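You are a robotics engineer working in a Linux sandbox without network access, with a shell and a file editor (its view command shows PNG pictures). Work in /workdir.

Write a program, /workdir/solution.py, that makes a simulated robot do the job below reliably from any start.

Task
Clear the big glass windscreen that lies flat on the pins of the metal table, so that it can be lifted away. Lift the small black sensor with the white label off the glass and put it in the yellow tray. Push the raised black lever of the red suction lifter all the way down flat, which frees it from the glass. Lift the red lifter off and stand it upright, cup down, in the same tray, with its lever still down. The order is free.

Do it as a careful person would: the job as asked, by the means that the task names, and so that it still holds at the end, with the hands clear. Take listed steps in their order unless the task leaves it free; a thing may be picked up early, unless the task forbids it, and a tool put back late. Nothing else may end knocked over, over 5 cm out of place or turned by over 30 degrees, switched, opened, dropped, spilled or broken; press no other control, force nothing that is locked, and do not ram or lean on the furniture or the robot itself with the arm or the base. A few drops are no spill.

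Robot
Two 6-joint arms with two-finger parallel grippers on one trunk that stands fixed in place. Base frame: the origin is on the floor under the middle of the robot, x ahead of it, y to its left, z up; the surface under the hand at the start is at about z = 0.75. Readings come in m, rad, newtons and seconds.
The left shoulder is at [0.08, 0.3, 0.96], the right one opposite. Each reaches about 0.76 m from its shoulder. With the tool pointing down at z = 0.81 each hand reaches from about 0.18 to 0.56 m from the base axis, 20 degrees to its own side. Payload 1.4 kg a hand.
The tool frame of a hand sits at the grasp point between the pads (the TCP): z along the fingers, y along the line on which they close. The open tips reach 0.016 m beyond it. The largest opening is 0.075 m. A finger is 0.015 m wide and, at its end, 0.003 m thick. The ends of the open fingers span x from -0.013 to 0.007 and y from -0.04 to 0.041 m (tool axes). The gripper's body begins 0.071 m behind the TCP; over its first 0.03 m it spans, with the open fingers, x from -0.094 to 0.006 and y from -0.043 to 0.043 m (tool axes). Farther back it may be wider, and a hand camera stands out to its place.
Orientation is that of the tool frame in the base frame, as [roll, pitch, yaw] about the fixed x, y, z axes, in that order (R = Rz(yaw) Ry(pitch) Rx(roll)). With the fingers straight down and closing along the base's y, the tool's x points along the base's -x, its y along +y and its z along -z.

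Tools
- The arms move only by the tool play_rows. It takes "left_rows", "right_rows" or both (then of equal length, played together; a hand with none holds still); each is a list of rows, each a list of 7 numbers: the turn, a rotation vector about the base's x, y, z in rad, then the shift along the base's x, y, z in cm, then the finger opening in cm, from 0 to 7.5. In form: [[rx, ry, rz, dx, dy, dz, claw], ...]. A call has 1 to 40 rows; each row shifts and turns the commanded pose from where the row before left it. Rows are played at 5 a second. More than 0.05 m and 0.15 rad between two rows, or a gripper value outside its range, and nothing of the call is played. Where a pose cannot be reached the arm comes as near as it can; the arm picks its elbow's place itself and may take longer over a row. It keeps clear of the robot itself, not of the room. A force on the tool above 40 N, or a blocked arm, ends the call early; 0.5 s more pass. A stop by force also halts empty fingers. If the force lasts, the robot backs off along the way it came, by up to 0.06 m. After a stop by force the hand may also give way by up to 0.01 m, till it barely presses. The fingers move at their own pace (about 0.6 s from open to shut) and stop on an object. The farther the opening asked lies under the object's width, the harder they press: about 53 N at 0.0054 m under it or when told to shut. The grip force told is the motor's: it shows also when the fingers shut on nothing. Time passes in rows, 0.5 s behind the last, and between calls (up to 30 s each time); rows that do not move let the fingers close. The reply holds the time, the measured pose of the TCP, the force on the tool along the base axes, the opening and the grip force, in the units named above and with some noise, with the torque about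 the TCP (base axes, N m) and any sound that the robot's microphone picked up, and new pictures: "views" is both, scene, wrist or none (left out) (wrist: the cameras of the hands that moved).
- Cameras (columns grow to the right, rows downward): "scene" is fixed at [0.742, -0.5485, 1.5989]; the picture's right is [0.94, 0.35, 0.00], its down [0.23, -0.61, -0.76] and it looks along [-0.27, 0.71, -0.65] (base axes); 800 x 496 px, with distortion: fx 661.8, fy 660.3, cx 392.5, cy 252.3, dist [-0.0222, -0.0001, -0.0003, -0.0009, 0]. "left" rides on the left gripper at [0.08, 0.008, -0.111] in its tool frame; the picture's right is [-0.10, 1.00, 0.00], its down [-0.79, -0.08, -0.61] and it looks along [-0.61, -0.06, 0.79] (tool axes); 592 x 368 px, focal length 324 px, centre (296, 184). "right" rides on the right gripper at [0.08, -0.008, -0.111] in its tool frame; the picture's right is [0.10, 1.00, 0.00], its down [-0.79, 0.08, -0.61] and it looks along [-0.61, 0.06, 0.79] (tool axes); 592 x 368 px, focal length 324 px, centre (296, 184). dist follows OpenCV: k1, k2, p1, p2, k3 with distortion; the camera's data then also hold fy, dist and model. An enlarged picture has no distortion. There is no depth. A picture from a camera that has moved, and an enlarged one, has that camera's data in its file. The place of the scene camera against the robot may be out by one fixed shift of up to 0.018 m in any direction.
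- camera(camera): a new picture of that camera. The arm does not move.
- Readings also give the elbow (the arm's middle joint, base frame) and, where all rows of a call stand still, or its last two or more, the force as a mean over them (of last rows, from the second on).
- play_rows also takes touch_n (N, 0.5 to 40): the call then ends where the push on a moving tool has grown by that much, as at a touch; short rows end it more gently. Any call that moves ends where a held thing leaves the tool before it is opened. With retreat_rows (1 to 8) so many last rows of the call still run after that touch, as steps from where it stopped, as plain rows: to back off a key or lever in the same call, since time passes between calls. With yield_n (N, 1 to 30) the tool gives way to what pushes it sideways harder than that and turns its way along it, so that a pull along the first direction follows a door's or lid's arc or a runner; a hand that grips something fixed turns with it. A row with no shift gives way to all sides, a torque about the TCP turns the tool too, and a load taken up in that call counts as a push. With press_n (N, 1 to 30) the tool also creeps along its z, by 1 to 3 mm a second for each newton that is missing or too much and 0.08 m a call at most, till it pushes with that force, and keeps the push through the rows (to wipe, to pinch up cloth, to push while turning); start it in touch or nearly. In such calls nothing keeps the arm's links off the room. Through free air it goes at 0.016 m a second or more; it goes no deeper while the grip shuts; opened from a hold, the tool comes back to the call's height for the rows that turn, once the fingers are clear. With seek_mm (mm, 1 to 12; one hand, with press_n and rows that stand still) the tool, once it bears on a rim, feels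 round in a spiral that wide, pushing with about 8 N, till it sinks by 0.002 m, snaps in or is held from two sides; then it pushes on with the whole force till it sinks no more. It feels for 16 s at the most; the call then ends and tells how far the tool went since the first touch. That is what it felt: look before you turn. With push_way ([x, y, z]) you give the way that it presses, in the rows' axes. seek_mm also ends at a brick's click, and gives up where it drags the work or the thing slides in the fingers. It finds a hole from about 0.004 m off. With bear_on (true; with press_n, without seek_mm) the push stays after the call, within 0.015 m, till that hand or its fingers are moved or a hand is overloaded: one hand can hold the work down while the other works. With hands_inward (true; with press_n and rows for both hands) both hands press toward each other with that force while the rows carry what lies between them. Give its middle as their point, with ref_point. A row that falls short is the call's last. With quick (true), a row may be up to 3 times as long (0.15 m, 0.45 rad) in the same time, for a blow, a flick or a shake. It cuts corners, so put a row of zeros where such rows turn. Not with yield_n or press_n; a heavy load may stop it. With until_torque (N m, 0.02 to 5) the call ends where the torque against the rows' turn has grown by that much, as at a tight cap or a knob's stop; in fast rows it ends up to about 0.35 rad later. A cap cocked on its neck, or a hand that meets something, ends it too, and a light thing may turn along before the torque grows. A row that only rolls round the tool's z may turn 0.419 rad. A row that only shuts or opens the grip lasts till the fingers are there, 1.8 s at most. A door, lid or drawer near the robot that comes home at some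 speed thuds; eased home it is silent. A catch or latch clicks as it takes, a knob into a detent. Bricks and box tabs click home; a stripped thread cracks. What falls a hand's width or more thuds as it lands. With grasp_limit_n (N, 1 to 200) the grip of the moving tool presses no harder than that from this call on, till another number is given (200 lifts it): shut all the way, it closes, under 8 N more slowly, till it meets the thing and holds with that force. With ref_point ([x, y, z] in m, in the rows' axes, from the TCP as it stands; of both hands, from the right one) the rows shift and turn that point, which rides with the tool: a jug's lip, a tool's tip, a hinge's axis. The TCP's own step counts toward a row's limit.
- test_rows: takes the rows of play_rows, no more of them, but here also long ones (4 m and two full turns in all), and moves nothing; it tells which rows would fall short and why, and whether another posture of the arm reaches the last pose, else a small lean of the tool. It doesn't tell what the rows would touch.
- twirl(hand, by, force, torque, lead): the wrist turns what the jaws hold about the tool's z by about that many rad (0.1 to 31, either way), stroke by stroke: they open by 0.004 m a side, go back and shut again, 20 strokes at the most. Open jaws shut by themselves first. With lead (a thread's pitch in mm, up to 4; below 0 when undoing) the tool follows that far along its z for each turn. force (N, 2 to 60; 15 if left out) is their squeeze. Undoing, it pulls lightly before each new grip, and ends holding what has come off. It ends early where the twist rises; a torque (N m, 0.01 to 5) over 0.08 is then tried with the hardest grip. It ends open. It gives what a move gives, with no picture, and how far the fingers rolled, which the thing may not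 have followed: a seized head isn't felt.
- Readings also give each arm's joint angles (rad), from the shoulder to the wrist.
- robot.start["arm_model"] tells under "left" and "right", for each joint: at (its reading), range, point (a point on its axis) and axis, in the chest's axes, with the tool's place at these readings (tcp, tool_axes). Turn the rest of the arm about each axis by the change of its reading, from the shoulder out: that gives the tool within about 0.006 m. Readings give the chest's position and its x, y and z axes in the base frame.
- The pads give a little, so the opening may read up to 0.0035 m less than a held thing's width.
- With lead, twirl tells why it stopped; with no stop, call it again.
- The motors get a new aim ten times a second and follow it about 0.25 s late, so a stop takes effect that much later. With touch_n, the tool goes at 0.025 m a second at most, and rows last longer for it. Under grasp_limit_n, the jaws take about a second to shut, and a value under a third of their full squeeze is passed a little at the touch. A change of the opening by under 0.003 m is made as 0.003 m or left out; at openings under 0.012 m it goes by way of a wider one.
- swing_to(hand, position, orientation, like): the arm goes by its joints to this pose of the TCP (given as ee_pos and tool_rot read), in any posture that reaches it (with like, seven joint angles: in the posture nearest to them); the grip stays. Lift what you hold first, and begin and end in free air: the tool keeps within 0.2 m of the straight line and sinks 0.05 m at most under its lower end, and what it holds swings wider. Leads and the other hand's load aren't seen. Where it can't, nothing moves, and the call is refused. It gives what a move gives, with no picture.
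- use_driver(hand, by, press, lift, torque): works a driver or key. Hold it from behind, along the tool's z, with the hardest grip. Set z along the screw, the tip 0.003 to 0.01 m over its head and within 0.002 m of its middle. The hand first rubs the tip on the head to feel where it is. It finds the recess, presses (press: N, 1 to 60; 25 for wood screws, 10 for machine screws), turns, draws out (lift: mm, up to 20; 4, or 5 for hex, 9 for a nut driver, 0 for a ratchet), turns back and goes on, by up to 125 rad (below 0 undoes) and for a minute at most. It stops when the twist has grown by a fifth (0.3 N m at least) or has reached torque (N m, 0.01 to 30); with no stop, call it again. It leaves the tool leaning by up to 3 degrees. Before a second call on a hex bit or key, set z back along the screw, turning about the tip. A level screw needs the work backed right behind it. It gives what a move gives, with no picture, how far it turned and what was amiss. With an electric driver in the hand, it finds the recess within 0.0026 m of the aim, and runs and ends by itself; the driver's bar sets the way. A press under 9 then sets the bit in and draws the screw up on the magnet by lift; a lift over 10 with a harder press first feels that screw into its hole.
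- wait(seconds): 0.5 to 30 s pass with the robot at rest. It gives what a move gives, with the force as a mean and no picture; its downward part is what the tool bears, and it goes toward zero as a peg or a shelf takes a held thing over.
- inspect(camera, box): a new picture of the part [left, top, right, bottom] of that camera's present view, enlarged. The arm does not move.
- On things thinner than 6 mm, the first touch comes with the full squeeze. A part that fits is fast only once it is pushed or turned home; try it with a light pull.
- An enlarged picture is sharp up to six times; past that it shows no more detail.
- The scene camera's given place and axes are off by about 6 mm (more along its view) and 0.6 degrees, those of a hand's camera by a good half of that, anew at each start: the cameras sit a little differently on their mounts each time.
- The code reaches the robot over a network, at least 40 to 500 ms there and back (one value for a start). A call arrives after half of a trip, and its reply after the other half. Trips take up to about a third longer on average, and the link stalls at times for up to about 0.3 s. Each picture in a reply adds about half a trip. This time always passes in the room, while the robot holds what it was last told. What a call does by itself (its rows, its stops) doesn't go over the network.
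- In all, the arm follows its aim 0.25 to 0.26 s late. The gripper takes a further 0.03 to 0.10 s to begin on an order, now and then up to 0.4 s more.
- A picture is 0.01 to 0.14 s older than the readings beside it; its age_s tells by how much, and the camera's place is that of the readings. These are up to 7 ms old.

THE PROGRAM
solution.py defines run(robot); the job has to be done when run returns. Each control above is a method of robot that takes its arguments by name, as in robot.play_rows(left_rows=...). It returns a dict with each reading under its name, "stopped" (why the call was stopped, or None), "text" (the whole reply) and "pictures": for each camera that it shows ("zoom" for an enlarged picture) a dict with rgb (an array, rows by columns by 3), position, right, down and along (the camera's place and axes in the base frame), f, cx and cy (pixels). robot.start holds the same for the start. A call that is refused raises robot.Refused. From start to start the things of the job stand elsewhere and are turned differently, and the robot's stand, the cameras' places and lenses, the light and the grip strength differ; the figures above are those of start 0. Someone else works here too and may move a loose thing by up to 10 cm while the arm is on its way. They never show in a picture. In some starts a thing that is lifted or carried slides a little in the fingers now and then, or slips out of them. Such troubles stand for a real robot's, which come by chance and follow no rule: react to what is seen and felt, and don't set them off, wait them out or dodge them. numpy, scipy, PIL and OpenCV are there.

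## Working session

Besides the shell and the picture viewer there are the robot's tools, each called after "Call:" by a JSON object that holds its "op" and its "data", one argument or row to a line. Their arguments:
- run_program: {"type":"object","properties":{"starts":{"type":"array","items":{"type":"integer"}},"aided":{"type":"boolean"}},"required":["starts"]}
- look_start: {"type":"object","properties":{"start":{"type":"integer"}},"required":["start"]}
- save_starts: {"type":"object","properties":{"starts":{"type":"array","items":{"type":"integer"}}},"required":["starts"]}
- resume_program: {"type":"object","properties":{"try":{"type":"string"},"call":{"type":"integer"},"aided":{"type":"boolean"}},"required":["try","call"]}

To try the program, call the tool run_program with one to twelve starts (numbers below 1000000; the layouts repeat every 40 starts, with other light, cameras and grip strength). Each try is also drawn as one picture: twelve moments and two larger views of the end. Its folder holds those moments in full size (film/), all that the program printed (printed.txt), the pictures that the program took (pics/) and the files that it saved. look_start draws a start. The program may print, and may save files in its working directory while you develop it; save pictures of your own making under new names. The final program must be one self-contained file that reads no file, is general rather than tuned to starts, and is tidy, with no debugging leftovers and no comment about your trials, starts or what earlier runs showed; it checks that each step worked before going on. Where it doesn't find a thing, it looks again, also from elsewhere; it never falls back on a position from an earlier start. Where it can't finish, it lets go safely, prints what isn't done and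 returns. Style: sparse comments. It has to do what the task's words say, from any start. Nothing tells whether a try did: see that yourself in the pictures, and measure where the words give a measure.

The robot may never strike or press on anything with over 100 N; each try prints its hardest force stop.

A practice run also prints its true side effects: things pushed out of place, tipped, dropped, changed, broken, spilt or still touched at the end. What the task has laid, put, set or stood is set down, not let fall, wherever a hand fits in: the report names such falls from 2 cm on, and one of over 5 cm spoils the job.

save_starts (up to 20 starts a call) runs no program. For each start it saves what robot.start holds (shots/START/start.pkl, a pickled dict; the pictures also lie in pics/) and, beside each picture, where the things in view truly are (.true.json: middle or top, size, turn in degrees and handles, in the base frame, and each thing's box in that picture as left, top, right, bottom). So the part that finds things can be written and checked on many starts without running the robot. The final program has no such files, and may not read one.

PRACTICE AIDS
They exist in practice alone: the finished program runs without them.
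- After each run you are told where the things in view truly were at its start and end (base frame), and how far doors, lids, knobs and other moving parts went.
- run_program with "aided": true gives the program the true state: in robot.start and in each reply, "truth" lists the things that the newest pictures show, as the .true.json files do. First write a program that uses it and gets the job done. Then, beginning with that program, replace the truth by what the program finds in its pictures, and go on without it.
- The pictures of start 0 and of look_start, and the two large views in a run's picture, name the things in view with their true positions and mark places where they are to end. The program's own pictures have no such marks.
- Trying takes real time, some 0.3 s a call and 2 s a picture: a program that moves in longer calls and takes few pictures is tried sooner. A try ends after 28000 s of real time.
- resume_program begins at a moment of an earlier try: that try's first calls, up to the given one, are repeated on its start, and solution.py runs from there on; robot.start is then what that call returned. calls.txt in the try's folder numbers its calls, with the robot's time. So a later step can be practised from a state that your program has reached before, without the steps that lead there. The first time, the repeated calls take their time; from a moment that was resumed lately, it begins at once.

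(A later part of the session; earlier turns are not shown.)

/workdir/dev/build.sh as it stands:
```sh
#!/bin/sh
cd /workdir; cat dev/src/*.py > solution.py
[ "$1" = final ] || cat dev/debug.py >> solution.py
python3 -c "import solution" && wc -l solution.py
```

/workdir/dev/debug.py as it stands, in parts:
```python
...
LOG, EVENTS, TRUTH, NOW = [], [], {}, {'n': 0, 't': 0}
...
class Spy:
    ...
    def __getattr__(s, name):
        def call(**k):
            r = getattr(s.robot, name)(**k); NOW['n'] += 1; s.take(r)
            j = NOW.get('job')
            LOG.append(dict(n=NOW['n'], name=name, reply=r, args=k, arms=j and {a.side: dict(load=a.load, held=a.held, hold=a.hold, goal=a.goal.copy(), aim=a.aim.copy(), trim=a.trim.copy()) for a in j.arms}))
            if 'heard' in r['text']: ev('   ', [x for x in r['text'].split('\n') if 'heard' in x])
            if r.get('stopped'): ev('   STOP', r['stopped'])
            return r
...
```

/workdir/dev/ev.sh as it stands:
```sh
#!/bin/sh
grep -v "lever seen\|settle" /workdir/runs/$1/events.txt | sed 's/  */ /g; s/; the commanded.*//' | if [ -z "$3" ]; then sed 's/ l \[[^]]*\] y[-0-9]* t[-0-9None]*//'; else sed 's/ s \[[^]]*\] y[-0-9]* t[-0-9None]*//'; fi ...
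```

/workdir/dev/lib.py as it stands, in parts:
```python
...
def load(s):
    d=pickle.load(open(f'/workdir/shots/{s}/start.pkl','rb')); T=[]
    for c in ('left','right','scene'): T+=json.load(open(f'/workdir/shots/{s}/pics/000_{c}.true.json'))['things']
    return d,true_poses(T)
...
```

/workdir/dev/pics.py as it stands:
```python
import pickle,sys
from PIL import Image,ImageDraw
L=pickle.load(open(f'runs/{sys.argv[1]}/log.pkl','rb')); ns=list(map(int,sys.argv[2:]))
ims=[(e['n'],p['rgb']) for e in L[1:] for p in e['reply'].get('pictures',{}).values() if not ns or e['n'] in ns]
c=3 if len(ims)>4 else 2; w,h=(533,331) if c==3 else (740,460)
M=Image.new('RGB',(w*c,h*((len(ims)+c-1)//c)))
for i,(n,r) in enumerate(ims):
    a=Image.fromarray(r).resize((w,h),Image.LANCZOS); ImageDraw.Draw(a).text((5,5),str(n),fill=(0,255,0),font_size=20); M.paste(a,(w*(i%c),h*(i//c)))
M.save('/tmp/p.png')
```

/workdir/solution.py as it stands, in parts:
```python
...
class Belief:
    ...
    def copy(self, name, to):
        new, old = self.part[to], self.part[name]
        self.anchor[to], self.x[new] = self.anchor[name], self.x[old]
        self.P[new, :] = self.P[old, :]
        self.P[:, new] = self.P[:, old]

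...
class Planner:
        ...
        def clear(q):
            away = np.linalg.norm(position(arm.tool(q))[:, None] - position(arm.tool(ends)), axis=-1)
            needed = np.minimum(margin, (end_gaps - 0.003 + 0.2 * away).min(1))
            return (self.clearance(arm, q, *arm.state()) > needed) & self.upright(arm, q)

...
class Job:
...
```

```bash
cd /workdir && dev/ev.sh 028_start12 0-125 l| cut -c1-140 | grep -v "APPROACH\|SETBACK in approach\|SETBACK in look" | head -120
```

```text
 0 0.0 sight lifter scene ok NEW 1.00/1.0 d [nan nan nan] range 0.93 err [13 -9 0 0]
 0 0.0 sight tray scene MISS 0.95/0.6 d [nan nan nan] range nan 
 0 0.0 sight sensor scene ok NEW 0.86/1.0 0.04/1.0 0.04/1.0 0.85/1.0 d [nan nan nan] range 1.04 err [ 21 -14 0 1]
 4 18.0 FIND tray
 5 18.0 sight tray scene ok NEW 1.00/1.0 d [nan nan nan] range 1.01 err [ 15 -18 0 0]
 5 18.0 FETCH_SENSOR
 5 18.0 LOOK lifter
 7 36.2 travel right miss [ 0 0 -1] lean 60 q [0.61 0.4 0.76 0.92 0.04 1.32] l [ 670 106 1005] y0 t6
 8 36.2 sight lifter hand MISS 0.43/0.9 0.10/0.6 d [0. 0. 0.] range 0.40 err [ 17 -12 0 0]
 9 36.2 sight lifter scene ok 1.00/1.0 d [ 0.3 -0.1 -2. ] range 0.93 err [ 16 -11 0 0]
 10 41.1 travel right miss [-1 0 0] lean 72 q [ 0.38 0.48 0.74 0.65 -0.38 1.56] l [ 670 106 1005] y0 t6
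 11 41.1 sight lifter hand MISS 0.03/0.6 0.03/0.2 0.17/0.8 d [0. 0. 0.] range 0.39 err [ 16 -11 0 0]
 12 41.1 sight lifter scene ok 1.00/1.0 d [ 0.2 -0.1 -1. ] range 0.93 err [ 15 -11 0 0]
 14 55.8 travel right miss [ 1 0 -1] lean 55 q [ 0.57 0.58 0.64 0.95 0.17 -1.7 ] l [ 670 106 1005] y0 t6
 15 55.8 sight lifter hand MISS 0.16/0.7 0.05/0.2 0.13/0.7 0.02/0.2 d [0. 0. 0.] range 0.37 err [ 15 -11 0 0]
 16 55.8 sight lifter scene ok 1.00/1.0 d [ 0.1 -0.1 -0.6] range 0.93 err [ 15 -11 1 0]
 16 55.8 FIND lifter
 19 69.0 sight lifter scene ok 1.00/1.0 d [ 0.1 -0.1 -0.5] range 0.93 err [ 15 -11 1 0]
 19 69.0 SETBACK in fetch_sensor the lifter was not where it was expected
 19 69.0 FETCH_SENSOR
 19 69.0 LOOK lifter
 21 88.0 travel right miss [ 1 -1 0] lean 58 q [0.6 0.72 0.47 0.94 0.14 1.36] l [ 670 106 1005] y0 t6
 22 88.0 sight lifter hand MISS 0.19/0.7 0.10/0.6 0.02/0.2 d [0. 0. 0.] range 0.31 err [ 15 -11 1 0]
 23 88.0 sight lifter scene ok 1.00/1.0 d [ 0.1 -0.1 -0.3] range 0.93 err [ 15 -11 1 1]
 25 100.9 travel right miss [ 1 -1 -3] lean 79 q [ 0.48 0.28 1.2 0.27 -0.14 -1.41] l [ 670 106 1005] y0 t6
 26 100.9 sight lifter hand MISS 0.06/0.6 0.14/0.6 d [0. 0. 0.] range 0.38 err [ 15 -11 1 1]
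 27 100.9 sight lifter scene ok 1.00/1.0 d [ 0.1 -0. -0.3] range 0.93 err [ 15 -11 1 1]
 28 105.2 travel right miss [ 0 0 -3] lean 77 q [ 0.63 0.27 1.05 0.47 0.11 -1.68] l [ 670 106 1005] y0 t6
 29 105.2 sight lifter hand MISS 0.03/0.3 0.02/0.2 0.08/0.5 d [0. 0. 0.] range 0.43 err [ 15 -11 1 1]
 30 105.2 sight lifter scene ok 1.00/1.0 d [ 0. -0. -0.2] range 0.93 err [ 15 -11 1 1]
 30 105.2 FIND lifter
 33 116.7 sight lifter scene ok 1.00/1.0 d [ 0. -0. -0.1] range 0.93 err [ 15 -11 1 1]
 33 116.7 SETBACK in fetch_sensor the lifter was not where it was expected
 33 116.7 FETCH_SENSOR
 33 116.7 LOOK lifter
 35 135.0 travel right miss [ 0 -2 -2] lean 70 q [0.57 0.49 0.86 0.55 0.05 1.52] l [ 670 106 1005] y0 t6
 36 135.0 sight lifter hand MISS 0.36/1.0 0.35/1.0 0.07/0.5 0.03/0.1 d [0. 0. 0.] range 0.34 err [ 15 -11 1 1]
 37 135.0 sight lifter scene ok 1.00/1.0 d [ 0. -0. -0.2] range 0.93 err [ 15 -11 1 1]
 39 149.0 travel right miss [ 1 0 -2] lean 72 q [ 0.84 0.61 0.66 0.65 0.53 -1.61] l [ 670 106 1005] y0 t6
 40 149.0 sight lifter hand MISS 0.14/0.8 0.24/0.8 d [0. 0. 0.] range 0.37 err [ 15 -11 1 1]
 41 149.0 sight lifter scene ok 1.00/1.0 d [ 0. -0. -0.2] range 0.93 err [ 14 -11 1 1]
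 43 162.3 travel right miss [ 0 -1 -3] lean 47 q [ 0.34 0.53 0.83 1.06 -0.45 1.37] l [ 670 106 1005] y0 t6
 44 162.3 sight lifter hand MISS 0.43/1.0 0.48/1.0 d [0. 0. 0.] range 0.36 err [ 14 -11 1 1]
 44 162.3 sight sensor hand MISS -1.81/1.0 d [0. 0. 0.] range 0.36 err [ 22 -17 0 1]
 45 162.3 sight lifter scene ok 1.00/1.0 d [ 0. -0. -0.1] range 0.93 err [ 14 -11 1 1]
 45 162.3 FIND lifter
 48 174.5 sight lifter scene ok 1.00/1.0 d [ 0. -0. -0.] range 0.93 err [ 14 -11 1 1]
 48 174.5 SETBACK in fetch_sensor the lifter was not where it was expected
 48 174.5 FETCH_SENSOR
 48 174.5 LOOK lifter
 50 191.9 travel right miss [ 0 0 -1] lean 52 q [ 0.64 0.34 1.05 0.83 0.17 -1.46] l [ 670 106 1005] y0 t6
 51 191.9 sight lifter hand MISS 0.07/0.6 0.09/0.4 d [0. 0. 0.] range 0.37 err [ 14 -11 1 1]
 52 191.9 sight lifter scene ok 1.00/1.0 d [ 0. -0. -0.1] range 0.93 err [ 14 -11 1 1]
 53 200.1 travel right miss [0 0 0] lean 72 q [0.59 0.46 0.89 0.52 0.11 1.77] l [ 670 106 1005] y0 t6
 54 200.1 sight lifter hand MISS 0.15/0.9 -0.00/0.1 d [0. 0. 0.] range 0.36 err [ 14 -11 1 1]
 55 200.1 sight lifter scene ok 1.00/1.0 d [ 0. -0. -0.1] range 0.93 err [ 14 -11 1 1]
 56 204.4 travel right miss [ 2 0 -1] lean 51 q [ 0.5 0.3 1.08 0.87 -0.2 1.77] l [ 670 106 1005] y0 t6
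 57 204.4 sight lifter hand ok 0.56/1.0 0.52/1.0 d [ 9.8 -25. -0.8] range 0.40 err [27 1 1 1]
 57 204.4 sight sensor hand MISS -2.24/1.0 d [0. 0. 0.] range 0.43 err [36 -5 0 2]
 57 204.4 LOOK tray
 58 212.6 travel right miss [-5 14 6] lean 20 q [ 0.41 0.45 1.5 0.84 -0.07 0.11] l [ 670 106 1005] y0 t6
 59 212.6 sight tray hand MISS 0.00/0.1 d [0. 0. 0.] range 0.26 err [29 -9 0 1]
 60 212.6 sight tray scene ok 1.00/1.0 d [0.1 0.7 0.8] range 1.01 err [ 29 -10 0 1]
 61 218.1 travel right miss [ 0 -1 0] lean 7 q [ 0.44 0.56 1.42 1.04 -0.07 1.09] l [ 670 106 1005] y0 t6
 62 218.1 sight tray hand MISS 0.03/0.2 d [0. 0. 0.] range 0.25 err [ 29 -10 0 1]
 63 218.1 sight tray scene ok 1.00/1.0 d [0.1 0.5 0.5] range 1.01 err [ 29 -10 0 1]
 64 222.8 travel right miss [2 2 1] lean 11 q [ 0.53 0.39 1.41 1.15 -0. 0.29] l [ 670 106 1005] y0 t6
 65 222.8 sight tray hand MISS 0.00/0.1 d [0. 0. 0.] range 0.31 err [ 29 -10 0 1]
 66 222.8 sight tray scene ok 1.00/1.0 d [0. 0.4 0.6] range 1.01 err [ 29 -11 -1 1]
 66 222.8 FIND tray
 68 231.5 sight tray scene ok 1.00/1.0 d [0. 0.3 0.5] range 1.01 err [ 29 -11 -1 1]
 68 231.5 SETBACK in fetch_sensor the tray was not where it was expected
 68 231.5 FETCH_SENSOR
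 68 231.5 LOOK tray
 70 247.8 travel right miss [-1 -1 -1] lean 18 q [0.61 0.42 1.43 0.98 0.05 0.28] l [ 670 106 1005] y0 t6
 71 247.8 sight tray hand MISS 0.00/0.1 d [0. 0. 0.] range 0.28 err [ 29 -11 -1 1]
 72 247.8 sight tray scene ok 1.00/1.0 d [0. 0.2 0.4] range 1.01 err [ 29 -11 -1 1]
 73 251.7 travel right miss [-1 -1 0] lean 11 q [ 0.52 0.45 1.4 1.11 -0.12 -0.24] l [ 670 106 1005] y0 t6
 74 251.7 sight tray hand MISS 0.01/0.2 d [0. 0. 0.] range 0.30 err [ 29 -11 -1 1]
 75 251.7 sight tray scene ok 1.00/1.0 d [0. 0.2 0.3] range 1.01 err [ 29 -11 -1 1]
 76 255.4 travel right miss [2 0 1] lean 14 q [ 0.48 0.73 1.19 1.01 0.11 -0.47] l [ 670 106 1005] y0 t6
 77 255.4 sight tray hand MISS 0.02/0.4 d [0. 0. 0.] range 0.23 err [ 29 -11 -1 1]
 78 255.4 sight tray scene ok 1.00/1.0 d [0. 0.2 0.3] range 1.01 err [ 29 -11 -1 1]
 78 255.4 FIND tray
 81 266.6 sight tray scene ok 1.00/1.0 d [0. 0.1 0.2] range 1.01 err [ 29 -12 -1 1]
 81 266.6 SETBACK in fetch_sensor the tray was not where it was expected
 81 266.6 PUSH_LEVER
 81 266.6 LOOK lifter
 83 278.7 travel left miss [-1 1 1] lean 41 q [-0.39 0.58 0.6 1.24 -0.15 1.23] l [ 670 106 1005] y0 t6
 84 278.7 sight lifter hand ok 1.00/1.0 d [-24.4 7.9 -8.1] range 0.31 err [13 1 1 1]
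 84 278.7 sight sensor hand ok 1.01/1.0 d [-0.6 -0.1 3.3] range 0.45 err [24 -8 0 2]
 84 278.7 LOOK tray
 86 290.9 travel left miss [0 0 0] lean 38 q [-0.63 0.68 1.43 0.47 0.34 -1.35] l [ 670 106 1005] y0 t6
 87 290.9 sight tray hand ok 0.94/1.0 d [ 7.6 0.5 -9. ] range 0.23 err [11 -8 -1 1]
 87 290.9 LOOK lifter
 88 297.6 travel left miss [-1 1 0] lean 49 q [-0.18 0.57 0.71 1.02 0.19 -1.67] l [ 670 106 1005] y0 t6
 89 297.6 sight lifter hand ok 0.99/1.0 d [-0.2 0.1 1.6] range 0.29 err [8 4 2 1]
 90 299.6 grip 0 0.0 l [ 670 106 1005] y0 t6
 91 302.6 travel left miss [-1 1 -3] lean 52 q [-0.3 0.57 0.84 0.84 -0.19 -1.55] l [ 670 106 1005] y0 t6
 92 302.6 sight lifter hand ok 1.00/1.0 d [-1.8 -0.1 -1.2] range 0.23 err [9 4 2 1]
 93 304.2 slide [ 0 1 -3] [ 635 115 1071] l [ 670 106 1005] y0 t6 51.9
 95 308.3 slide [-2 -2 14] [ 632 109 1063] l [ 670 105 1005] y0 t6 49.4
 96 310.5 slide [-7 -4 -4] [ 620 106 1038] l [ 670 105 1005] y0 t6 26.8
 97 312.7 ['heard: click']
 97 312.7 slide [ -9 -1 -19] [ 611 108 1014] l [ 670 106 1005] y0 t6 -0.0
 98 314.9 slide [-3 -1 -7] [ 610 107 1013] l [ 670 106 1005] y0 t6 -0.0
 99 316.9 slide [2 0 7] [ 612 106 1012] l [ 670 106 1005] y0 t6 -0.0
100 319.0 slide [-1 0 -3] [ 586 111 1054] l [ 670 106 1005] y0 t6 -0.0
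100 319.0 FETCH_LIFTER
100 319.0 LOOK lifter
101 327.3 travel left miss [ 0 -1 -1] lean 67 q [-0.42 0.36 1.41 0.21 -0.04 1.78] l [ 670 106 1005] y0 t6
102 327.3 sight lifter hand ok 1.00/1.0 d [0.6 1.8 2.8] range 0.25 err [9 4 2 1]
103 329.4 grip 0.048 0.0479 l [ 670 106 1005] y0 t6
104 332.7 travel left miss [-1 0 0] lean 70 q [-0.47 0.47 1.3 0.15 -0.32 1.25] l [ 670 106 1005] y0 t6
105 332.7 sight lifter hand ok 0.99/1.0 d [1.2 0.3 0.3] range 0.23 err [9 4 2 1]
105 332.7 sight sensor hand ok 0.88/1.0 d [0.1 1. 4.8] range 0.39 err [21 -7 0 2]
106 334.4 slide [0 0 1] [ 635 123 1061] l [ 670 106 1005] y0 t6 -0.0
107 337.3 slide [-1 1 0] [ 681 118 1042] l [ 670 106 1005] y0 t6 -0.0
108 338.9 grip 0 0.0209 l [ 670 106 1005] y0 t6
112 342.4 slide [ -2 2 -12] [ 680 119 1046] HELD[9 5 2] l [ 668 107 1006] y0 t5 -0.0
```

```bash
cd /workdir && python3 dev/pics.py 028_start12 8 22 57 59 62 87; ls dev; sed -n 1,60p dev/v1.py 2>/dev/null | head -5
```

```text
build.sh
cal.pkl
cal1.py
cal2.py
cal3.py
cal4.py
cal5.py
common.py
d1.py
debug.py
e1.py
e2.py
e3.py
e4.py
e5.py
e6.py
e7.py
e8.py
ed.py
env0.py
envguess.py
ev.sh
fitshape.py
fr.py
k2.py
k3.py
k4.py
k5.py
k6.py
k7.py
kin.py
lag.py
lib.py
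m.png
m2.png
mont.py
o0.png
o1.png
o2.png
o3.png
o4.png
p1.py
p2.py
pics.py
s1.py
s2.py
s3.py
s4.py
sdata.py
sheet0.png
sheet1.png
sheet2.png
sheet3.png
src
src_v0
src_v1
src_v2
stops.py
sview.py
t1.py
tab.py
tips0.py
tips1.py
truth.py
v1.py
v2.py
v3.py
vis.py
x1.py
x2.py
exec(open('dev/lib.py').read())
find=Belief.find; Qs=[]
def f2(s,*a):
    r=find(s,*a); Qs.append(r[0]); return r
Belief.find=f2
```

View /tmp/p.png

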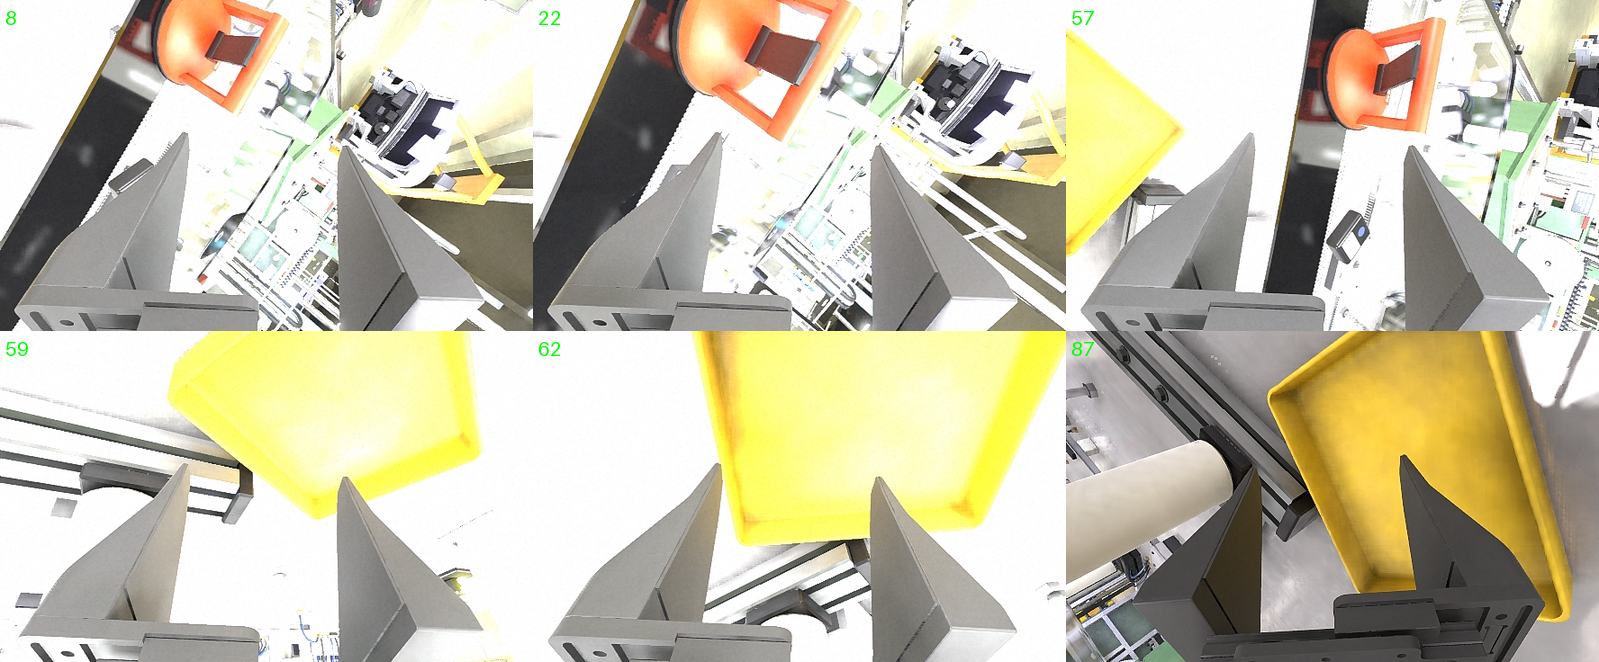

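```bash
cd /workdir && ls shots | wc -l; python3 - <<'E'
import pickle,numpy as np,glob,os
for d in sorted(glob.glob('shots/*'),key=lambda d:int(os.path.basename(d))):
    s=pickle.load(open(d+'/start.pkl','rb')); o=[]
    for c in ('left','right'):
        r=np.asarray(s['pictures'][c]['rgb']).astype(float); o.append('%3.0f/%3.0f'%(np.median(r[270:300,120:150]),r.mean()))
    print(os.path.basename(d),*o,'%3.0f'%np.asarray(s['pictures']['scene']['rgb']).mean(),end=' | ')
print()
L=pickle.load(open('runs/028_start12/log.pkl','rb'))
print([(e['n'],int(np.median(p['rgb'][270:300,120:150])),int(p['rgb'].mean())) for e in L[1:] for c,p in e['reply'].get('pictures',{}).items() if c=='right'][:14])
E
dev/ev.sh 028_start15 85-135 l| cut -c1-160 | grep -v "SETBACK in approach\|SETBACK in look" | head -50
```

```text
39
0  41/102  33/110 112 | 1  39/101  57/124  87 | 2  42/110  41/118 116 | 3  49/128  35/110 115 | 4  28/ 84  21/ 92  95 | 5  33/102  35/ 90 108 | 6  42/103  47/103 103 | 8  58/129  48/129 138 | 9  37/104  38/ 97  98 | 10  63/138  68/143 122 | 11  44/109  33/ 95 103 | 12  56/141 140/214 113 | 13  49/109  61/127 108 | 14  38/100  54/123  96 | 15  54/127  35/102 127 | 16  26/ 76  47/117 115 | 17  49/125  36/105 107 | 18  42/113  41/ 98 101 | 19  41/104  55/130 132 | 20  45/129  52/137  98 | 21  55/128  33/105 118 | 22  44/117  41/107 107 | 23  33/ 99  46/107 105 | 24  40/ 86  60/108 107 | 25  32/ 89  34/114 106 | 26  49/120  49/134 132 | 27  49/115  43/115 105 | 28  49/115  44/106 119 | 29  45/121  56/132 115 | 30  38/104  43/102 100 | 31  40/118  30/ 87  99 | 32  37/115  43/ 98 105 | 33  42/118  44/125 114 | 34  37/113  49/123 114 | 35  49/108  59/100  90 | 36  50/119  47/115 121 | 37  44/106  43/106 110 | 38  46/109  39/ 94 100 | 39  46/130  41/111 124 | 
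[(8, 156, 186), (11, 187, 196), (15, 169, 203), (22, 154, 180), (26, 147, 212), (29, 166, 220), (36, 159, 175), (40, 169, 210), (44, 179, 198), (51, 145, 207), (54, 175, 191), (57, 161, 195), (59, 161, 218), (62, 157, 213)]
 85 270.2 sight lifter hand ok 0.99/1.0 d [-0.2 -0.6 -2. ] range 0.22 err [0 2 1 1]
 86 272.5 slide [1 0 0] [ 627 171 1059] tray[-62 -25] l [ 670 156 1005] y0 t6 -0.0
 87 275.5 slide [-1 1 -2] [ 671 166 1040] tray[-62 -25] l [ 670 156 1005] y0 t6 -0.0
 89 279.1 grip 0 0.021 tray[-62 -25] l [ 670 156 1005] y0 t6
 93 283.8 slide [ -2 0 -13] [ 670 164 1044] HELD[-2 2 3] tray[-62 -25] l [ 668 157 1005] y0 t5 -0.0
 97 288.4 slide [ 1 -1 -6] [ 673 163 1066] HELD[-1 2 3] tray[-62 -25] l [ 671 156 1026] y0 t6 -0.0
101 293.0 slide [ 1 0 -9] [ 673 164 1078] HELD[-1 3 3] tray[-62 -25] l [ 671 156 1038] y0 t6 -0.0
104 296.6 PLACE_LIFTER
104 296.6 APPROACH cost 1.3 lean 62
104 296.6 SETBACK in place_lifter the left arm finds no clear way
104 296.6 PLACE_LIFTER
104 296.6 APPROACH cost 1.3 lean 62
104 296.6 SETBACK in place_lifter the left arm finds no clear way
104 296.6 PLACE_LIFTER
104 296.6 APPROACH cost 1.3 lean 62
104 296.6 SETBACK in place_lifter the left arm finds no clear way
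104 296.6 PLACE_LIFTER
104 296.6 APPROACH cost 1.3 lean 62
104 296.6 SETBACK in place_lifter the left arm finds no clear way
104 296.6 PLACE_LIFTER
104 296.6 APPROACH cost 1.3 lean 62
104 296.6 SETBACK in place_lifter the left arm finds no clear way
104 296.6 PLACE_LIFTER
104 296.6 APPROACH cost 1.3 lean 62
104 296.6 SETBACK in place_lifter the left arm finds no clear way
104 296.6 PLACE_LIFTER
104 296.6 APPROACH cost 1.3 lean 62
104 296.6 SETBACK in place_lifter the left arm finds no clear way
104 296.6 PLACE_LIFTER
104 296.6 APPROACH cost 1.3 lean 62
104 296.6 SETBACK in place_lifter the left arm finds no clear way
104 296.6 PLACE_LIFTER
104 296.6 APPROACH cost 1.3 lean 62
104 296.6 SETBACK in place_lifter the left arm finds no clear way
104 296.6 PLACE_LIFTER
104 296.6 APPROACH cost 1.3 lean 62
104 296.6 SETBACK in place_lifter the left arm finds no clear way
104 296.6 APPROACH cost 0.1 lean 70
115 339.3 ['heard: thud']
115 339.3 STOP stopped (left hand): the held thing left the tool
116 340.4 ['heard: thud, click']
117 340.4 sight tray scene ok 1.00/1.0 d [-0.8 0.9 0.9] range 1.18 err [-1 6 2 1]
117 340.4 sight sensor scene ok 1.06/1.0 d [-0.9 -0.1 0. ] range 1.19 err [-1 6 0 0]
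117 340.4 APPROACH cost 0.1 lean 70
124 356.0 left [0. 0.4 1.2 0.9 0.6 2.3] [ 8.2 4.2 10. ] [-0.1 0.4 -0.3] [ 1.5 -3.1 0.2]
124 356.0 right [-0.5 0.3 0.1 -0.8 -1. -1.8] [-0.2 -0.1 -0.1] [ 0. -0. 0.2] [ 1.8 0.6 -6.8]
```

```bash
cd /workdir && dev/ev.sh 028_start17 0-300 | cut -c1-160 | grep -v "SETBACK in approach\|SETBACK in look" | grep -n "" | sed -n '1,75p' | cut -d: -f2-
```

```text
 0 0.0 sight lifter scene ok NEW 1.00/1.0 d [nan nan nan] range 1.06 err [ 0 -6 0 0]
 0 0.0 sight tray scene ok NEW 1.00/1.0 d [nan nan nan] range 1.28 err [-24 -20 0 0]
 0 0.0 sight sensor scene ok NEW 0.94/1.0 0.07/1.0 -0.49/1.0 -0.60/1.0 d [nan nan nan] range 1.24 err [-14 -31 0 0]
 4 20.2 FETCH_SENSOR
 4 20.2 LOOK lifter
 5 30.1 travel right miss [0 0 0] lean 35 q [-0.2 0.2 0.92 1.4 0.13 -0.72] s [ 461 -607 983] y92 t2
 6 30.1 sight lifter hand ok 1.00/1.0 d [12.5 17.7 14.1] range 0.32 err [-1 -6 0 0]
 6 30.1 LOOK tray
 7 37.3 travel right miss [1 1 0] lean 28 q [ 0.34 0.03 2.07 1.34 0.39 -0.52] s [ 461 -607 983] y92 t2
 8 37.3 sight tray hand ok 1.00/0.9 d [-10. 16. 9.4] range 0.31 err [-6 -3 0 -1]
 8 37.3 LOOK sensor
 10 51.2 travel right miss [0 0 0] lean 47 q [-0.73 0.51 0.84 1.08 -0.54 -1.43] s [ 461 -607 983] y92 t2
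 11 51.2 sight sensor hand ok 1.00/1.0 d [7.4 8.1 8.2] range 0.17 err [-1 -4 0 0]
 11 51.2 APPROACH cost 3.0 lean 38
 12 57.1 travel right miss [1 0 0] lean 38 q [-0.78 0.53 0.75 1.33 -0.46 -0.69] s [ 461 -607 983] y92 t2
 13 57.1 sight sensor hand ok 0.94/1.0 d [-3.5 1.7 0.8] range 0.19 err [-2 -7 0 0]
 13 57.1 sight lifter hand ok 0.95/0.9 d [-2.7 1.3 -3.8] range 0.34 err [-1 -7 0 1]
 14 59.8 slide [ 1 -1 0] [ 437 -615 1037] s [ 461 -607 983] y92 t2 51.9
 15 63.0 slide [1 0 0] [ 449 -615 992] s [ 461 -607 983] y92 t2 51.9
 16 65.1 grip 0 0.0452 s [ 461 -608 983] y92 t3
 17 67.8 slide [-1 1 -3] [ 447 -613 1028] HELD[ 0 -7 1] s [ 459 -606 1019] y92 t3 51.9
 17 67.8 PLACE_SENSOR
 17 67.8 APPROACH cost 5.5 lean 25
 17 67.8 SETBACK in place_sensor the right arm finds no clear way
 17 67.8 PLACE_SENSOR
 17 67.8 APPROACH cost 5.5 lean 25
 19 108.7 travel right miss [ 0 0 -1] lean 25 q [ 0.75 0.84 0.97 1.28 -0.46 -1.49] HELD[-2 -3 1] s [380 46 821] y-140 t16 tray[ -4 -339]
 20 108.7 sight tray hand MISS -1.00/1.0 d [0. 0. 0.] range 0.36 err [-4 -2 0 0]
 21 108.7 sight tray scene ok 1.00/1.0 d [1.1 0.1 2.2] range 1.28 err [-6 -3 0 0]
 22 111.9 slide [ 0 -1 -5] [381 33 831] HELD[-3 -3 2] s [378 44 818] y-140 t16 tray[ -4 -336] 51.9
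 25 117.2 spot [ 7 337 2] yaw -112 tilt 15 tray err [-6 -3 0 0]
 26 120.0 slide [1 2 5] [383 37 798] HELD[-3 -3 2] s [380 47 785] y-140 t16 tray[ -4 -340] 51.9
 28 124.1 slide [ 0 -1 -2] [381 34 776] HELD[-3 -4 2] s [378 45 763] y-140 t16 tray[ -3 -337] 51.9
 29 126.1 grip 0.05700000000000001 0.0572 s [379 44 761] y-140 t0 tray[ -5 -337]
 30 129.1 slide [-2 -3 -5] [379 32 825] s [379 44 761] y-140 t0 tray[ -5 -337] 51.9
 30 129.1 LOOK sensor
 31 131.3 travel right miss [-2 -2 -5] lean 25 q [ 0.75 0.84 1. 1.26 -0.46 -1.49] s [379 44 761] y-140 t0 tray[ -5 -337]
 32 131.3 sight sensor hand ok 1.02/1.0 d [-0.6 2.9 4. ] range 0.19 err [-5 0 0 0]
 32 131.3 FETCH_SENSOR
 32 131.3 LOOK sensor
 34 146.4 travel right miss [1 2 0] lean 16 q [0.81 0.87 0.96 1.21 0.25 1.64] s [379 44 761] y-140 t0 tray[ -5 -337]
 35 146.4 sight sensor hand ok 0.91/1.0 d [-3.5 2.7 3.9] range 0.19 err [-7 1 0 -1]
 35 146.4 APPROACH cost 1.8 lean 0
 36 149.9 grip 0.075 0.0752 s [379 44 761] y-140 t0 tray[ -5 -337]
 37 152.8 travel right miss [ 0 -1 1] lean 0 q [ 0.75 0.88 0.97 1.28 -0.02 1.55] s [379 44 761] y-140 t0 tray[ -5 -337]
 38 152.8 sight sensor hand ok 1.04/1.0 d [-0. 1.3 0.2] range 0.20 err [-6 0 0 -1]
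 39 155.4 slide [-1 -1 0] [368 48 819] s [379 44 761] y-140 t0 tray[ -5 -337] 51.9
 40 158.3 slide [ 1 -1 1] [369 48 770] s [379 44 761] y-140 t0 tray[ -5 -337] 51.9
 41 160.4 grip 0 0.0452 s [380 44 761] y-135 t1 tray[ -5 -337]
 42 162.7 slide [-2 -4 -4] [366 46 805] HELD[-6 0 1] s [377 41 796] y-135 t2 tray[ -4 -333] 51.9
 42 162.7 PLACE_SENSOR
 42 162.7 APPROACH cost 5.5 lean 15
 44 175.4 travel right miss [-2 -1 -3] lean 15 q [ 0.99 0.84 1.06 1.21 0.24 -1.61] HELD[-5 1 1] s [380 40 818] y59 t15 tray[ -7 -333]
 45 175.4 sight tray hand MISS -1.00/1.0 d [0. 0. 0.] range 0.40 err [-5 -1 0 -1]
 46 175.4 sight tray scene ok 1.00/1.0 d [0.5 0.3 1.4] range 1.28 err [-6 -1 0 -1]
 47 178.6 slide [-2 -2 -5] [378 37 829] HELD[-7 0 1] s [380 40 818] y59 t15 tray[ -7 -333] 51.9
 51 185.6 spot [ 7 336 0] yaw 89 tilt 15 tray err [-6 -1 0 -1]
 52 188.4 slide [0 2 2] [380 41 793] HELD[-7 0 1] s [383 44 782] y59 t16 tray[ -8 -338] 51.9
 55 194.3 slide [-1 -1 1] [379 38 776] HELD[-7 -2 0] s [382 42 766] y59 t16 tray[ -8 -336] 51.9
 56 196.2 grip 0.056999999999999995 0.0572 s [382 41 761] y59 t0 tray[ -9 -335]
 57 199.2 slide [ 0 -4 -2] [380 36 826] s [382 41 761] y59 t0 tray[ -9 -335] 51.9
 57 199.2 LOOK sensor
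 58 201.7 travel right miss [ 0 -2 2] lean 14 q [ 1.04 0.9 0.99 1.26 0.22 -1.66] s [382 41 761] y59 t0 tray[ -9 -335]
 59 201.7 sight sensor hand ok 0.99/1.0 d [-1. 3.6 1.8] range 0.20 err [-7 0 0 1]
 59 201.7 FETCH_SENSOR
 59 201.7 LOOK sensor
 60 210.3 travel right miss [-2 0 -1] lean 25 q [0.85 0.86 0.96 1.31 0.43 1.17] s [382 41 761] y59 t0 tray[ -9 -335]
 61 210.3 sight sensor hand ok 1.06/1.0 d [0.7 2.2 2. ] range 0.19 err [-4 -4 0 0]
 61 210.3 APPROACH cost 1.9 lean 14
 62 213.3 grip 0.075 0.0752 s [382 41 761] y59 t0 tray[ -9 -335]
 63 216.1 travel right miss [-2 0 -2] lean 14 q [0.85 0.86 0.98 1.26 0.22 1.5 ] s [382 41 761] y59 t0 tray[ -9 -335]
 64 216.1 sight sensor hand ok 1.02/1.0 d [-0.1 -0.6 0.3] range 0.20 err [-4 -5 0 0]
 65 218.7 slide [-1 -1 -2] [362 46 817] s [382 41 761] y59 t0 tray[ -9 -335] 51.9
 67 223.4 slide [2 2 4] [369 46 774] s [382 41 761] y59 t0 tray[ -9 -335] 51.9
 69 227.1 grip 0 0.0456 s [384 41 761] y55 t1 tray[ -10 -336]
```

```bash
cd /workdir && dev/ev.sh 028_start17 70-300 | cut -c1-150 | grep  "APPROACH\|STOP\|heard\|PLACE\|FETCH\|PUSH\|travel" | sed 's/ q \[[^]]*\]//; s/ tray\[.*//' | sed -n '1,200p' | awk 'NR>22' | cut -c1-110 | head -70; python3 - <<'E'
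import pickle,numpy as np
np.set_printoptions(precision=3,suppress=True,linewidth=200)
L=pickle.load(open('runs/028_start15/log.pkl','rb'))
for e in L[1:]:
    if 103<=e['n']<=116:
        r=e['reply']; print(e['n'],e['name'],r.get('time_s'),r.get('left_ee_pos'),r.get('left_force'),r.get('left_gripper_width'),[ (t['centre'],t.get('tilt')) for t in r.get('truth') or [] if t['name']=='suction lifter' and 'centre' in t])
E
```

```text
135 498.6 APPROACH cost 1.4 lean 40
137 506.1 travel right miss [ 0 -1 -1] lean 39 s [ -7 256 23] y-20 t90
157 534.5 PLACE_LIFTER
157 534.5 APPROACH cost 0.7 lean 40
171 552.5 travel right miss [-1 2 -4] lean 40 HELD[-5 -2 4] s [ -7 256 23] y-20 t90
196 588.6 travel right miss [-1 -1 -1] lean 34 s [ -7 256 23] y-20 t90
197 588.6 FETCH_SENSOR
201 614.3 travel left miss [-1 1 -1] lean 33 s [ -7 256 23] y-20 t90
203 620.7 travel left miss [-1 1 0] lean 26 s [ -7 256 23] y-20 t90
206 627.0 travel left miss [-2 2 -2] lean 27 s [ -7 256 23] y-20 t90
209 636.0 travel left miss [ 0 1 -2] lean 32 s [ -7 256 23] y-20 t90
211 643.8 travel left miss [0 1 0] lean 36 s [ -7 256 23] y-20 t90
214 655.8 travel left miss [-1 1 -1] lean 33 s [ -7 256 23] y-20 t90
217 666.4 travel left miss [-2 2 -1] lean 28 s [ -7 256 23] y-20 t90
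223 696.5 travel left miss [-1 1 0] lean 36 s [ -7 256 23] y-20 t90
228 722.7 travel right miss [-1 1 -3] lean 60 s [ -7 256 23] y-20 t90
231 739.2 travel right miss [ 0 0 -3] lean 40 s [ -7 256 23] y-20 t90
233 746.9 travel right miss [ 0 2 -2] lean 38 s [ -7 256 23] y-20 t90
236 768.2 travel left miss [-1 2 0] lean 14 s [ -7 256 23] y-20 t90
240 792.7 travel right miss [ 0 -1 0] lean 16 s [ -7 256 23] y-20 t90
244 815.8 travel left miss [-2 1 0] lean 26 s [ -7 256 23] y-20 t90
248 838.5 travel right miss [ 0 0 -3] lean 23 s [ -7 256 23] y-20 t90
249 838.5 FETCH_SENSOR
253 865.3 travel left miss [0 1 1] lean 40 s [ -7 256 23] y-20 t90
256 877.1 travel left miss [-2 2 0] lean 33 s [ -7 256 23] y-20 t90
259 890.6 travel left miss [-4 3 -3] lean 36 s [ -7 256 23] y-20 t90
266 924.7 travel left miss [-1 -1 1] lean 49 s [ -7 256 23] y-20 t90
271 951.7 travel right miss [ 0 -1 -3] lean 35 s [ -7 256 23] y-20 t90
274 966.3 travel right miss [ 0 2 -2] lean 40 s [ -7 256 23] y-20 t90
276 974.4 travel right miss [ 0 1 -1] lean 50 s [ -7 256 23] y-20 t90
279 993.9 travel left miss [-2 2 1] lean 12 s [ -7 256 23] y-20 t90
283 1016.7 travel right miss [-1 0 -2] lean 9 s [ -7 256 23] y-20 t90
287 1038.8 travel left miss [-2 0 1] lean 17 s [ -7 256 23] y-20 t90
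290 1057.7 travel right miss [-1 0 -2] lean 34 s [ -7 256 23] y-20 t90
103 swing_to 295.2 [0.6677, 0.1595, 1.0977] [-1.4, 0.4, -5.7] 0.0206 [([0.671, 0.155, 1.048], 6)]
104 wait 296.6 [0.6676, 0.1593, 1.0981] [4.1, -1.1, -2.7] 0.0206 [([0.671, 0.155, 1.048], 6)]
105 swing_to 327.7 [0.6642, 0.1489, 1.1028] [9.4, -4.6, -2.5] 0.0206 [([0.668, 0.144, 1.052], 7)]
106 swing_to 328.8 [0.6479, 0.101, 1.1103] [3.8, -2.8, -3.3] 0.0206 [([0.651, 0.094, 1.06], 7)]
107 swing_to 329.9 [0.6275, 0.0567, 1.1162] [9.5, -6.9, -0.3] 0.0206 [([0.633, 0.05, 1.065], 8)]
108 swing_to 331.1 [0.6042, 0.0161, 1.1257] [5.4, -3.6, -2.9] 0.0206 [([0.61, 0.009, 1.074], 9)]
109 swing_to 332.2 [0.5758, -0.0235, 1.1335] [8.0, -6.7, -1.1] 0.0206 [([0.583, -0.032, 1.082], 11)]
110 swing_to 333.3 [0.5442, -0.0606, 1.1399] [0.4, -0.3, -4.5] 0.0206 [([0.552, -0.07, 1.088], 13)]
111 swing_to 334.4 [0.5089, -0.0933, 1.1483] [5.2, -5.9, -1.8] 0.0206 [([0.518, -0.104, 1.096], 15)]
112 swing_to 335.5 [0.4716, -0.1236, 1.1551] [1.3, -2.1, -2.8] 0.0206 [([0.481, -0.135, 1.103], 17)]
113 swing_to 336.6 [0.4309, -0.15, 1.1623] [3.9, -6.5, -1.2] 0.0206 [([0.441, -0.164, 1.11], 19)]
114 swing_to 337.7 [0.3987, -0.1686, 1.1613] [1.8, -5.4, 1.4] 0.0206 [([0.409, -0.182, 1.11], 21)]
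115 swing_to 339.3 [0.3989, -0.1824, 1.1283] [1.0, 0.2, 0.1] 0.0 [([0.222, -0.306, 0.751], 48)]
116 swing_to 340.4 [0.3992, -0.1823, 1.1283] [-0.3, 0.1, -0.2] 0.0 [([0.271, -0.469, 0.039], 114)]
```

```bash
cd /workdir && dev/ev.sh 028_start17 70-135 | cut -c1-170 | grep  "APPROACH\|STOP\|heard\|PLACE\|FETCH\|PUSH\|travel\|SETBACK\|grip" | sed 's/ tray\[.*//' | cut -c1-140 | head -40; grep -l "left the tool\|slipped" runs/*/events.txt runs/*/calls.txt 2>/dev/null; grep -h "hold" runs/02[78]*/events.txt | awk '{print}' | sed 's/  */ /g' | grep -v "\[ *-\?[0-2]\.[0-9]* *-\?[0-2]\.[0-9]* *-\?[0-2]\.[0-9]* *\]$" | head -30
```

```text
 70 229.4 PLACE_SENSOR
 70 229.4 APPROACH cost 5.5 lean 0
 71 240.5 travel right miss [-2 -4 -5] lean 1 q [ 0.9 0.9 0.88 1.35 -0.02 -1.35] HELD[-4 -5 -1] s [379 44 819] y-139 t15
 81 257.9 ['heard: thud, thud']
 81 257.9 grip 0.05700000000000001 0.0576 s [-52 244 52] y-142 t64
 83 263.4 travel right miss [ 0 -2 -1] lean 6 q [ 0.94 0.9 0.93 1.21 -0.09 -1.42] s [ -7 256 23] y-20 t90
 86 273.9 travel right miss [-1 0 2] lean 14 q [ 0.93 0.84 1.1 1.35 -0.21 -1.08] s [ -7 256 23] y-20 t90
 89 286.5 travel right miss [-3 -1 1] lean 10 q [ 0.94 1.07 0.65 1.22 -0.07 -1.74] s [ -7 256 23] y-20 t90
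 96 326.2 travel left miss [ 0 -1 -1] lean 52 q [-0.45 0.58 0.9 0.86 -0.5 1.02] s [ -7 256 23] y-20 t90
100 350.3 travel right miss [-1 -1 -2] lean 57 q [ 0.23 0.26 1.02 0.85 0.28 -0.86] s [ -7 256 23] y-20 t90
102 358.5 travel right miss [-1 -2 2] lean 40 q [-0.2 0.21 0.83 1.43 0.29 -1.26] s [ -7 256 23] y-20 t90
105 374.1 travel right miss [-3 -1 -1] lean 41 q [-0.73 -0.06 1.01 1.58 -0.48 1.38] s [ -7 256 23] y-20 t90
108 395.9 travel left miss [-1 1 -2] lean 22 q [-0.7 0.5 1.5 1.05 -0.38 0.46] s [ -7 256 23] y-20 t90
112 418.6 travel right miss [-1 -2 1] lean 8 q [ 0.41 0.37 1.64 1.26 -0.05 -0.98] s [ -7 256 23] y-20 t90
116 439.5 travel left miss [-2 1 0] lean 7 q [ 0.09 0.39 1.86 0.99 -0.05 0.23] s [ -7 256 23] y-20 t90
119 457.9 travel right miss [-4 0 -3] lean 15 q [-0.06 -0.24 2.07 1.29 0.24 -0.95] s [ -7 256 23] y-20 t90
120 457.9 SETBACK in find the sensor is nowhere to be seen
120 457.9 SETBACK in look the sensor is nowhere to be seen
120 457.9 SETBACK in place_sensor the sensor is nowhere to be seen
120 457.9 PUSH_LEVER
121 467.2 travel right miss [-1 0 0] lean 59 q [ 0.14 0.38 1.01 0.98 0.79 -1.07] s [ -7 256 23] y-20 t90
122 467.2 APPROACH cost 0.0 lean 53
123 470.1 grip 0 0.0 s [ -7 256 23] y-20 t90
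124 472.5 travel right miss [-3 -1 -3] lean 53 q [ 0.15 0.34 1.16 1.01 0.73 -0.92] s [ -7 256 23] y-20 t90
131 487.0 ['heard: click']
133 492.3 FETCH_LIFTER
134 498.6 travel right miss [-2 0 0] lean 21 q [ 0.06 0.39 1.02 1.53 0.31 -0.96] s [ -7 256 23] y-20 t90
135 498.6 APPROACH cost 1.4 lean 40
runs/028_start15/events.txt
 60 142.4 hold [-0.7 3.4 -1. ] [-6.9 2.8 2.5]
120 280.5 hold [-1.5 -2.6 -2.1] [-3.2 1.2 3.1]
137 363.9 hold [-0.7 3.3 -0.6] [-5.2 1.9 2.4]
123 337.9 hold [1.2 6.7 1.2] [-0.9 -3.1 -5.7]
120 311.4 hold [-0.9 2.5 -1.2] [-7.7 3.8 2.4]
101 277.1 hold [-1. 0.4 -1.1] [-1.8 -3.1 0.1]
 89 200.1 hold [-0.8 4.2 -3.3] [-12.8 0.8 3.5]
 49 202.3 SETBACK in approach the tray has moved, or what the hand holds
 49 202.3 SETBACK in place_sensor the tray has moved, or what the hand holds
112 317.0 hold [0.2 0.5 0.3] [0.5 3.7 1.6]
```

View /workdir/runs/028_start17/film.png

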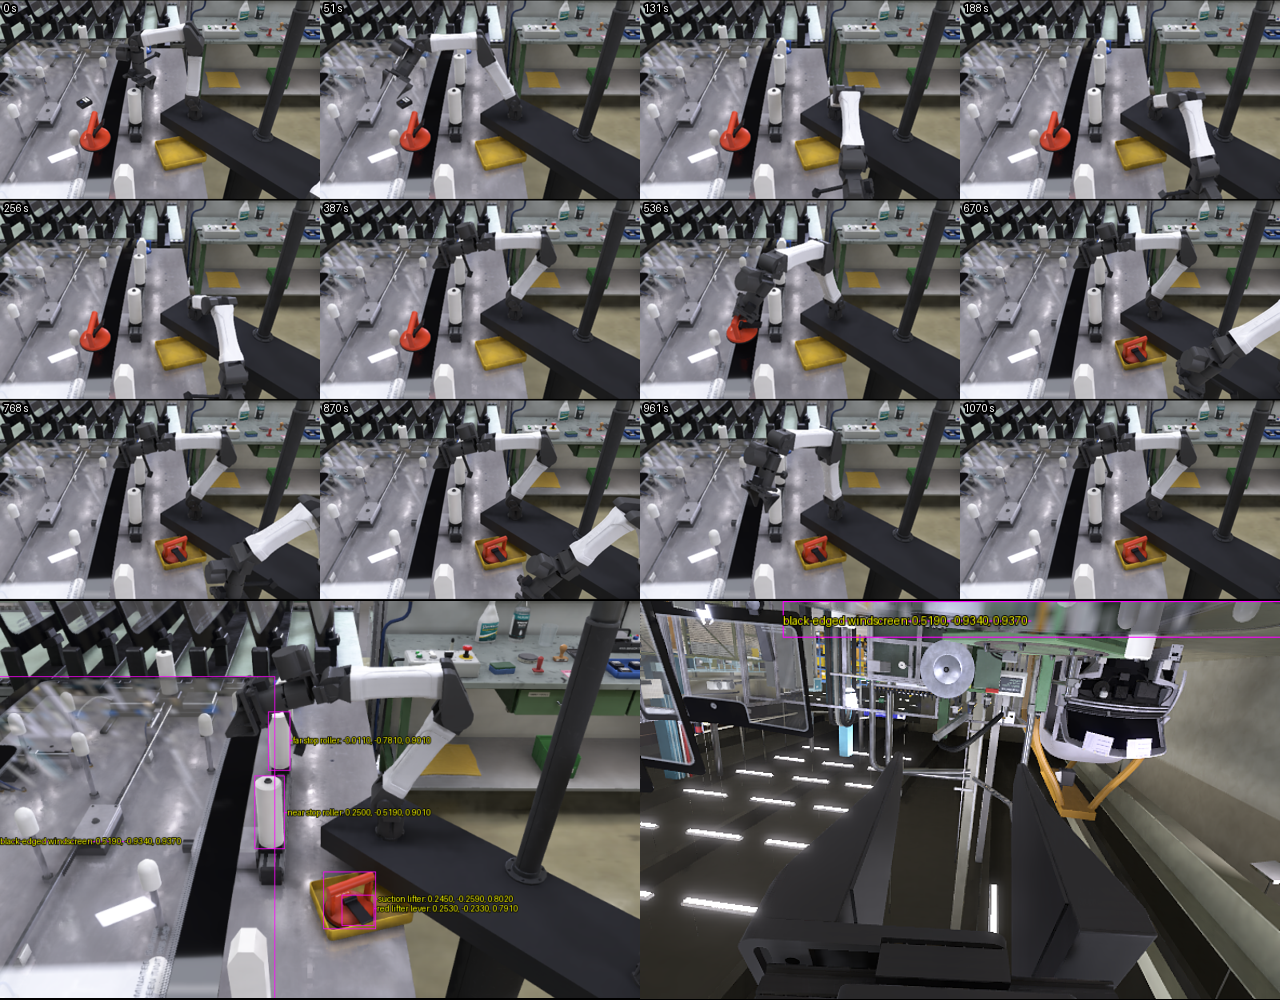

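```bash
cd /workdir && cp -r dev/src dev/src_v3 && python3 - <<'E'
import re
s=open('dev/debug.py').read()
s=s.replace("trim=a.trim.copy()) for a in j.arms}))","trim=a.trim.copy(), claw=a.claw, q=a.q.copy(), width=a.width) for a in j.arms},\n                            state=j and dict(x=j.belief.x.copy(), P=j.belief.P.copy(), anchor=dict(j.belief.anchor), lever=j.planner.lever, seen={k: set(v) for k, v in j.seen.items()})))")
open('dev/debug.py','w').write(s)
E
dev/build.sh
cat > dev/replay.py <<'E'
import sys,pickle,os
sys.path.insert(0,'/workdir')
import solution as S
run=sys.argv[1]; L=pickle.load(open(f'/workdir/runs/{run}/log.pkl','rb'))
class Refused(Exception): pass
class Fake:
    start=L[0]; Refused=Refused; i=1
    def __getattr__(s,name):
        def call(**k):
            if s.i>=len(L) or L[s.i]['name']!=name or s.i>int(sys.argv[2]): print('end at',s.i,name); raise KeyboardInterrupt
            s.i+=1; return L[s.i-1]['reply']
        return call
try:
    job=S.NOW['job']=S.Job(S.Spy(Fake())); job.run()
except KeyboardInterrupt: pass
pickle.dump([L[0]]+S.LOG,open(f'/workdir/runs/{run}/log2.pkl','wb'))
E
cat > dev/rs.py <<'E'
import sys,pickle,os,glob,time
exec(''.join(open(f).read() for f in sorted(glob.glob('/workdir/dev/src/*.py'))))
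np.set_printoptions(precision=3,suppress=True,linewidth=200)
_logs={}
def log(run):
    if run not in _logs:
        p=f'/workdir/runs/{run}/log2.pkl'; _logs.clear(); _logs[run]=pickle.load(open(p if os.path.exists(p) else p.replace('log2','log'),'rb'))
    return _logs[run]
def restore(run,n):
    """State just before call n was answered."""
    L=log(run); e=L[n]
    class R: start=L[0]
    j=Job(R); s=e['state']; j.belief.x,j.belief.P,j.belief.anchor=s['x'].copy(),s['P'].copy(),dict(s['anchor']); j.planner.lever=s['lever']; j.seen=s['seen']
    for a in j.arms: a.__dict__.update(e['arms'][a.side])
    return j
E
export OMP_NUM_THREADS=1; (timeout 550 python3 dev/replay.py 028_start15 105 | tail -1; timeout 300 python3 dev/replay.py 028_start12 90 | tail -1) & (timeout 300 python3 dev/replay.py 028_start17 45 | tail -1;  timeout 300 python3 dev/replay.py 028_start8 116 | tail -1); wait
```

```text
1658 solution.py
end at 46 camera
end at 117 camera
end at 106 swing_to
end at 91 play_rows
```

Call:
{"op": "save_starts", "data": {
  "starts": [52,92,132]
}}

```text
shots/52: start.pkl, pics/000_scene.true.json, pics/000_right.true.json, pics/000_left.true.json
shots/92: start.pkl, pics/000_scene.true.json, pics/000_right.true.json, pics/000_left.true.json
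shots/132: start.pkl, pics/000_scene.true.json, pics/000_right.true.json, pics/000_left.true.json
```

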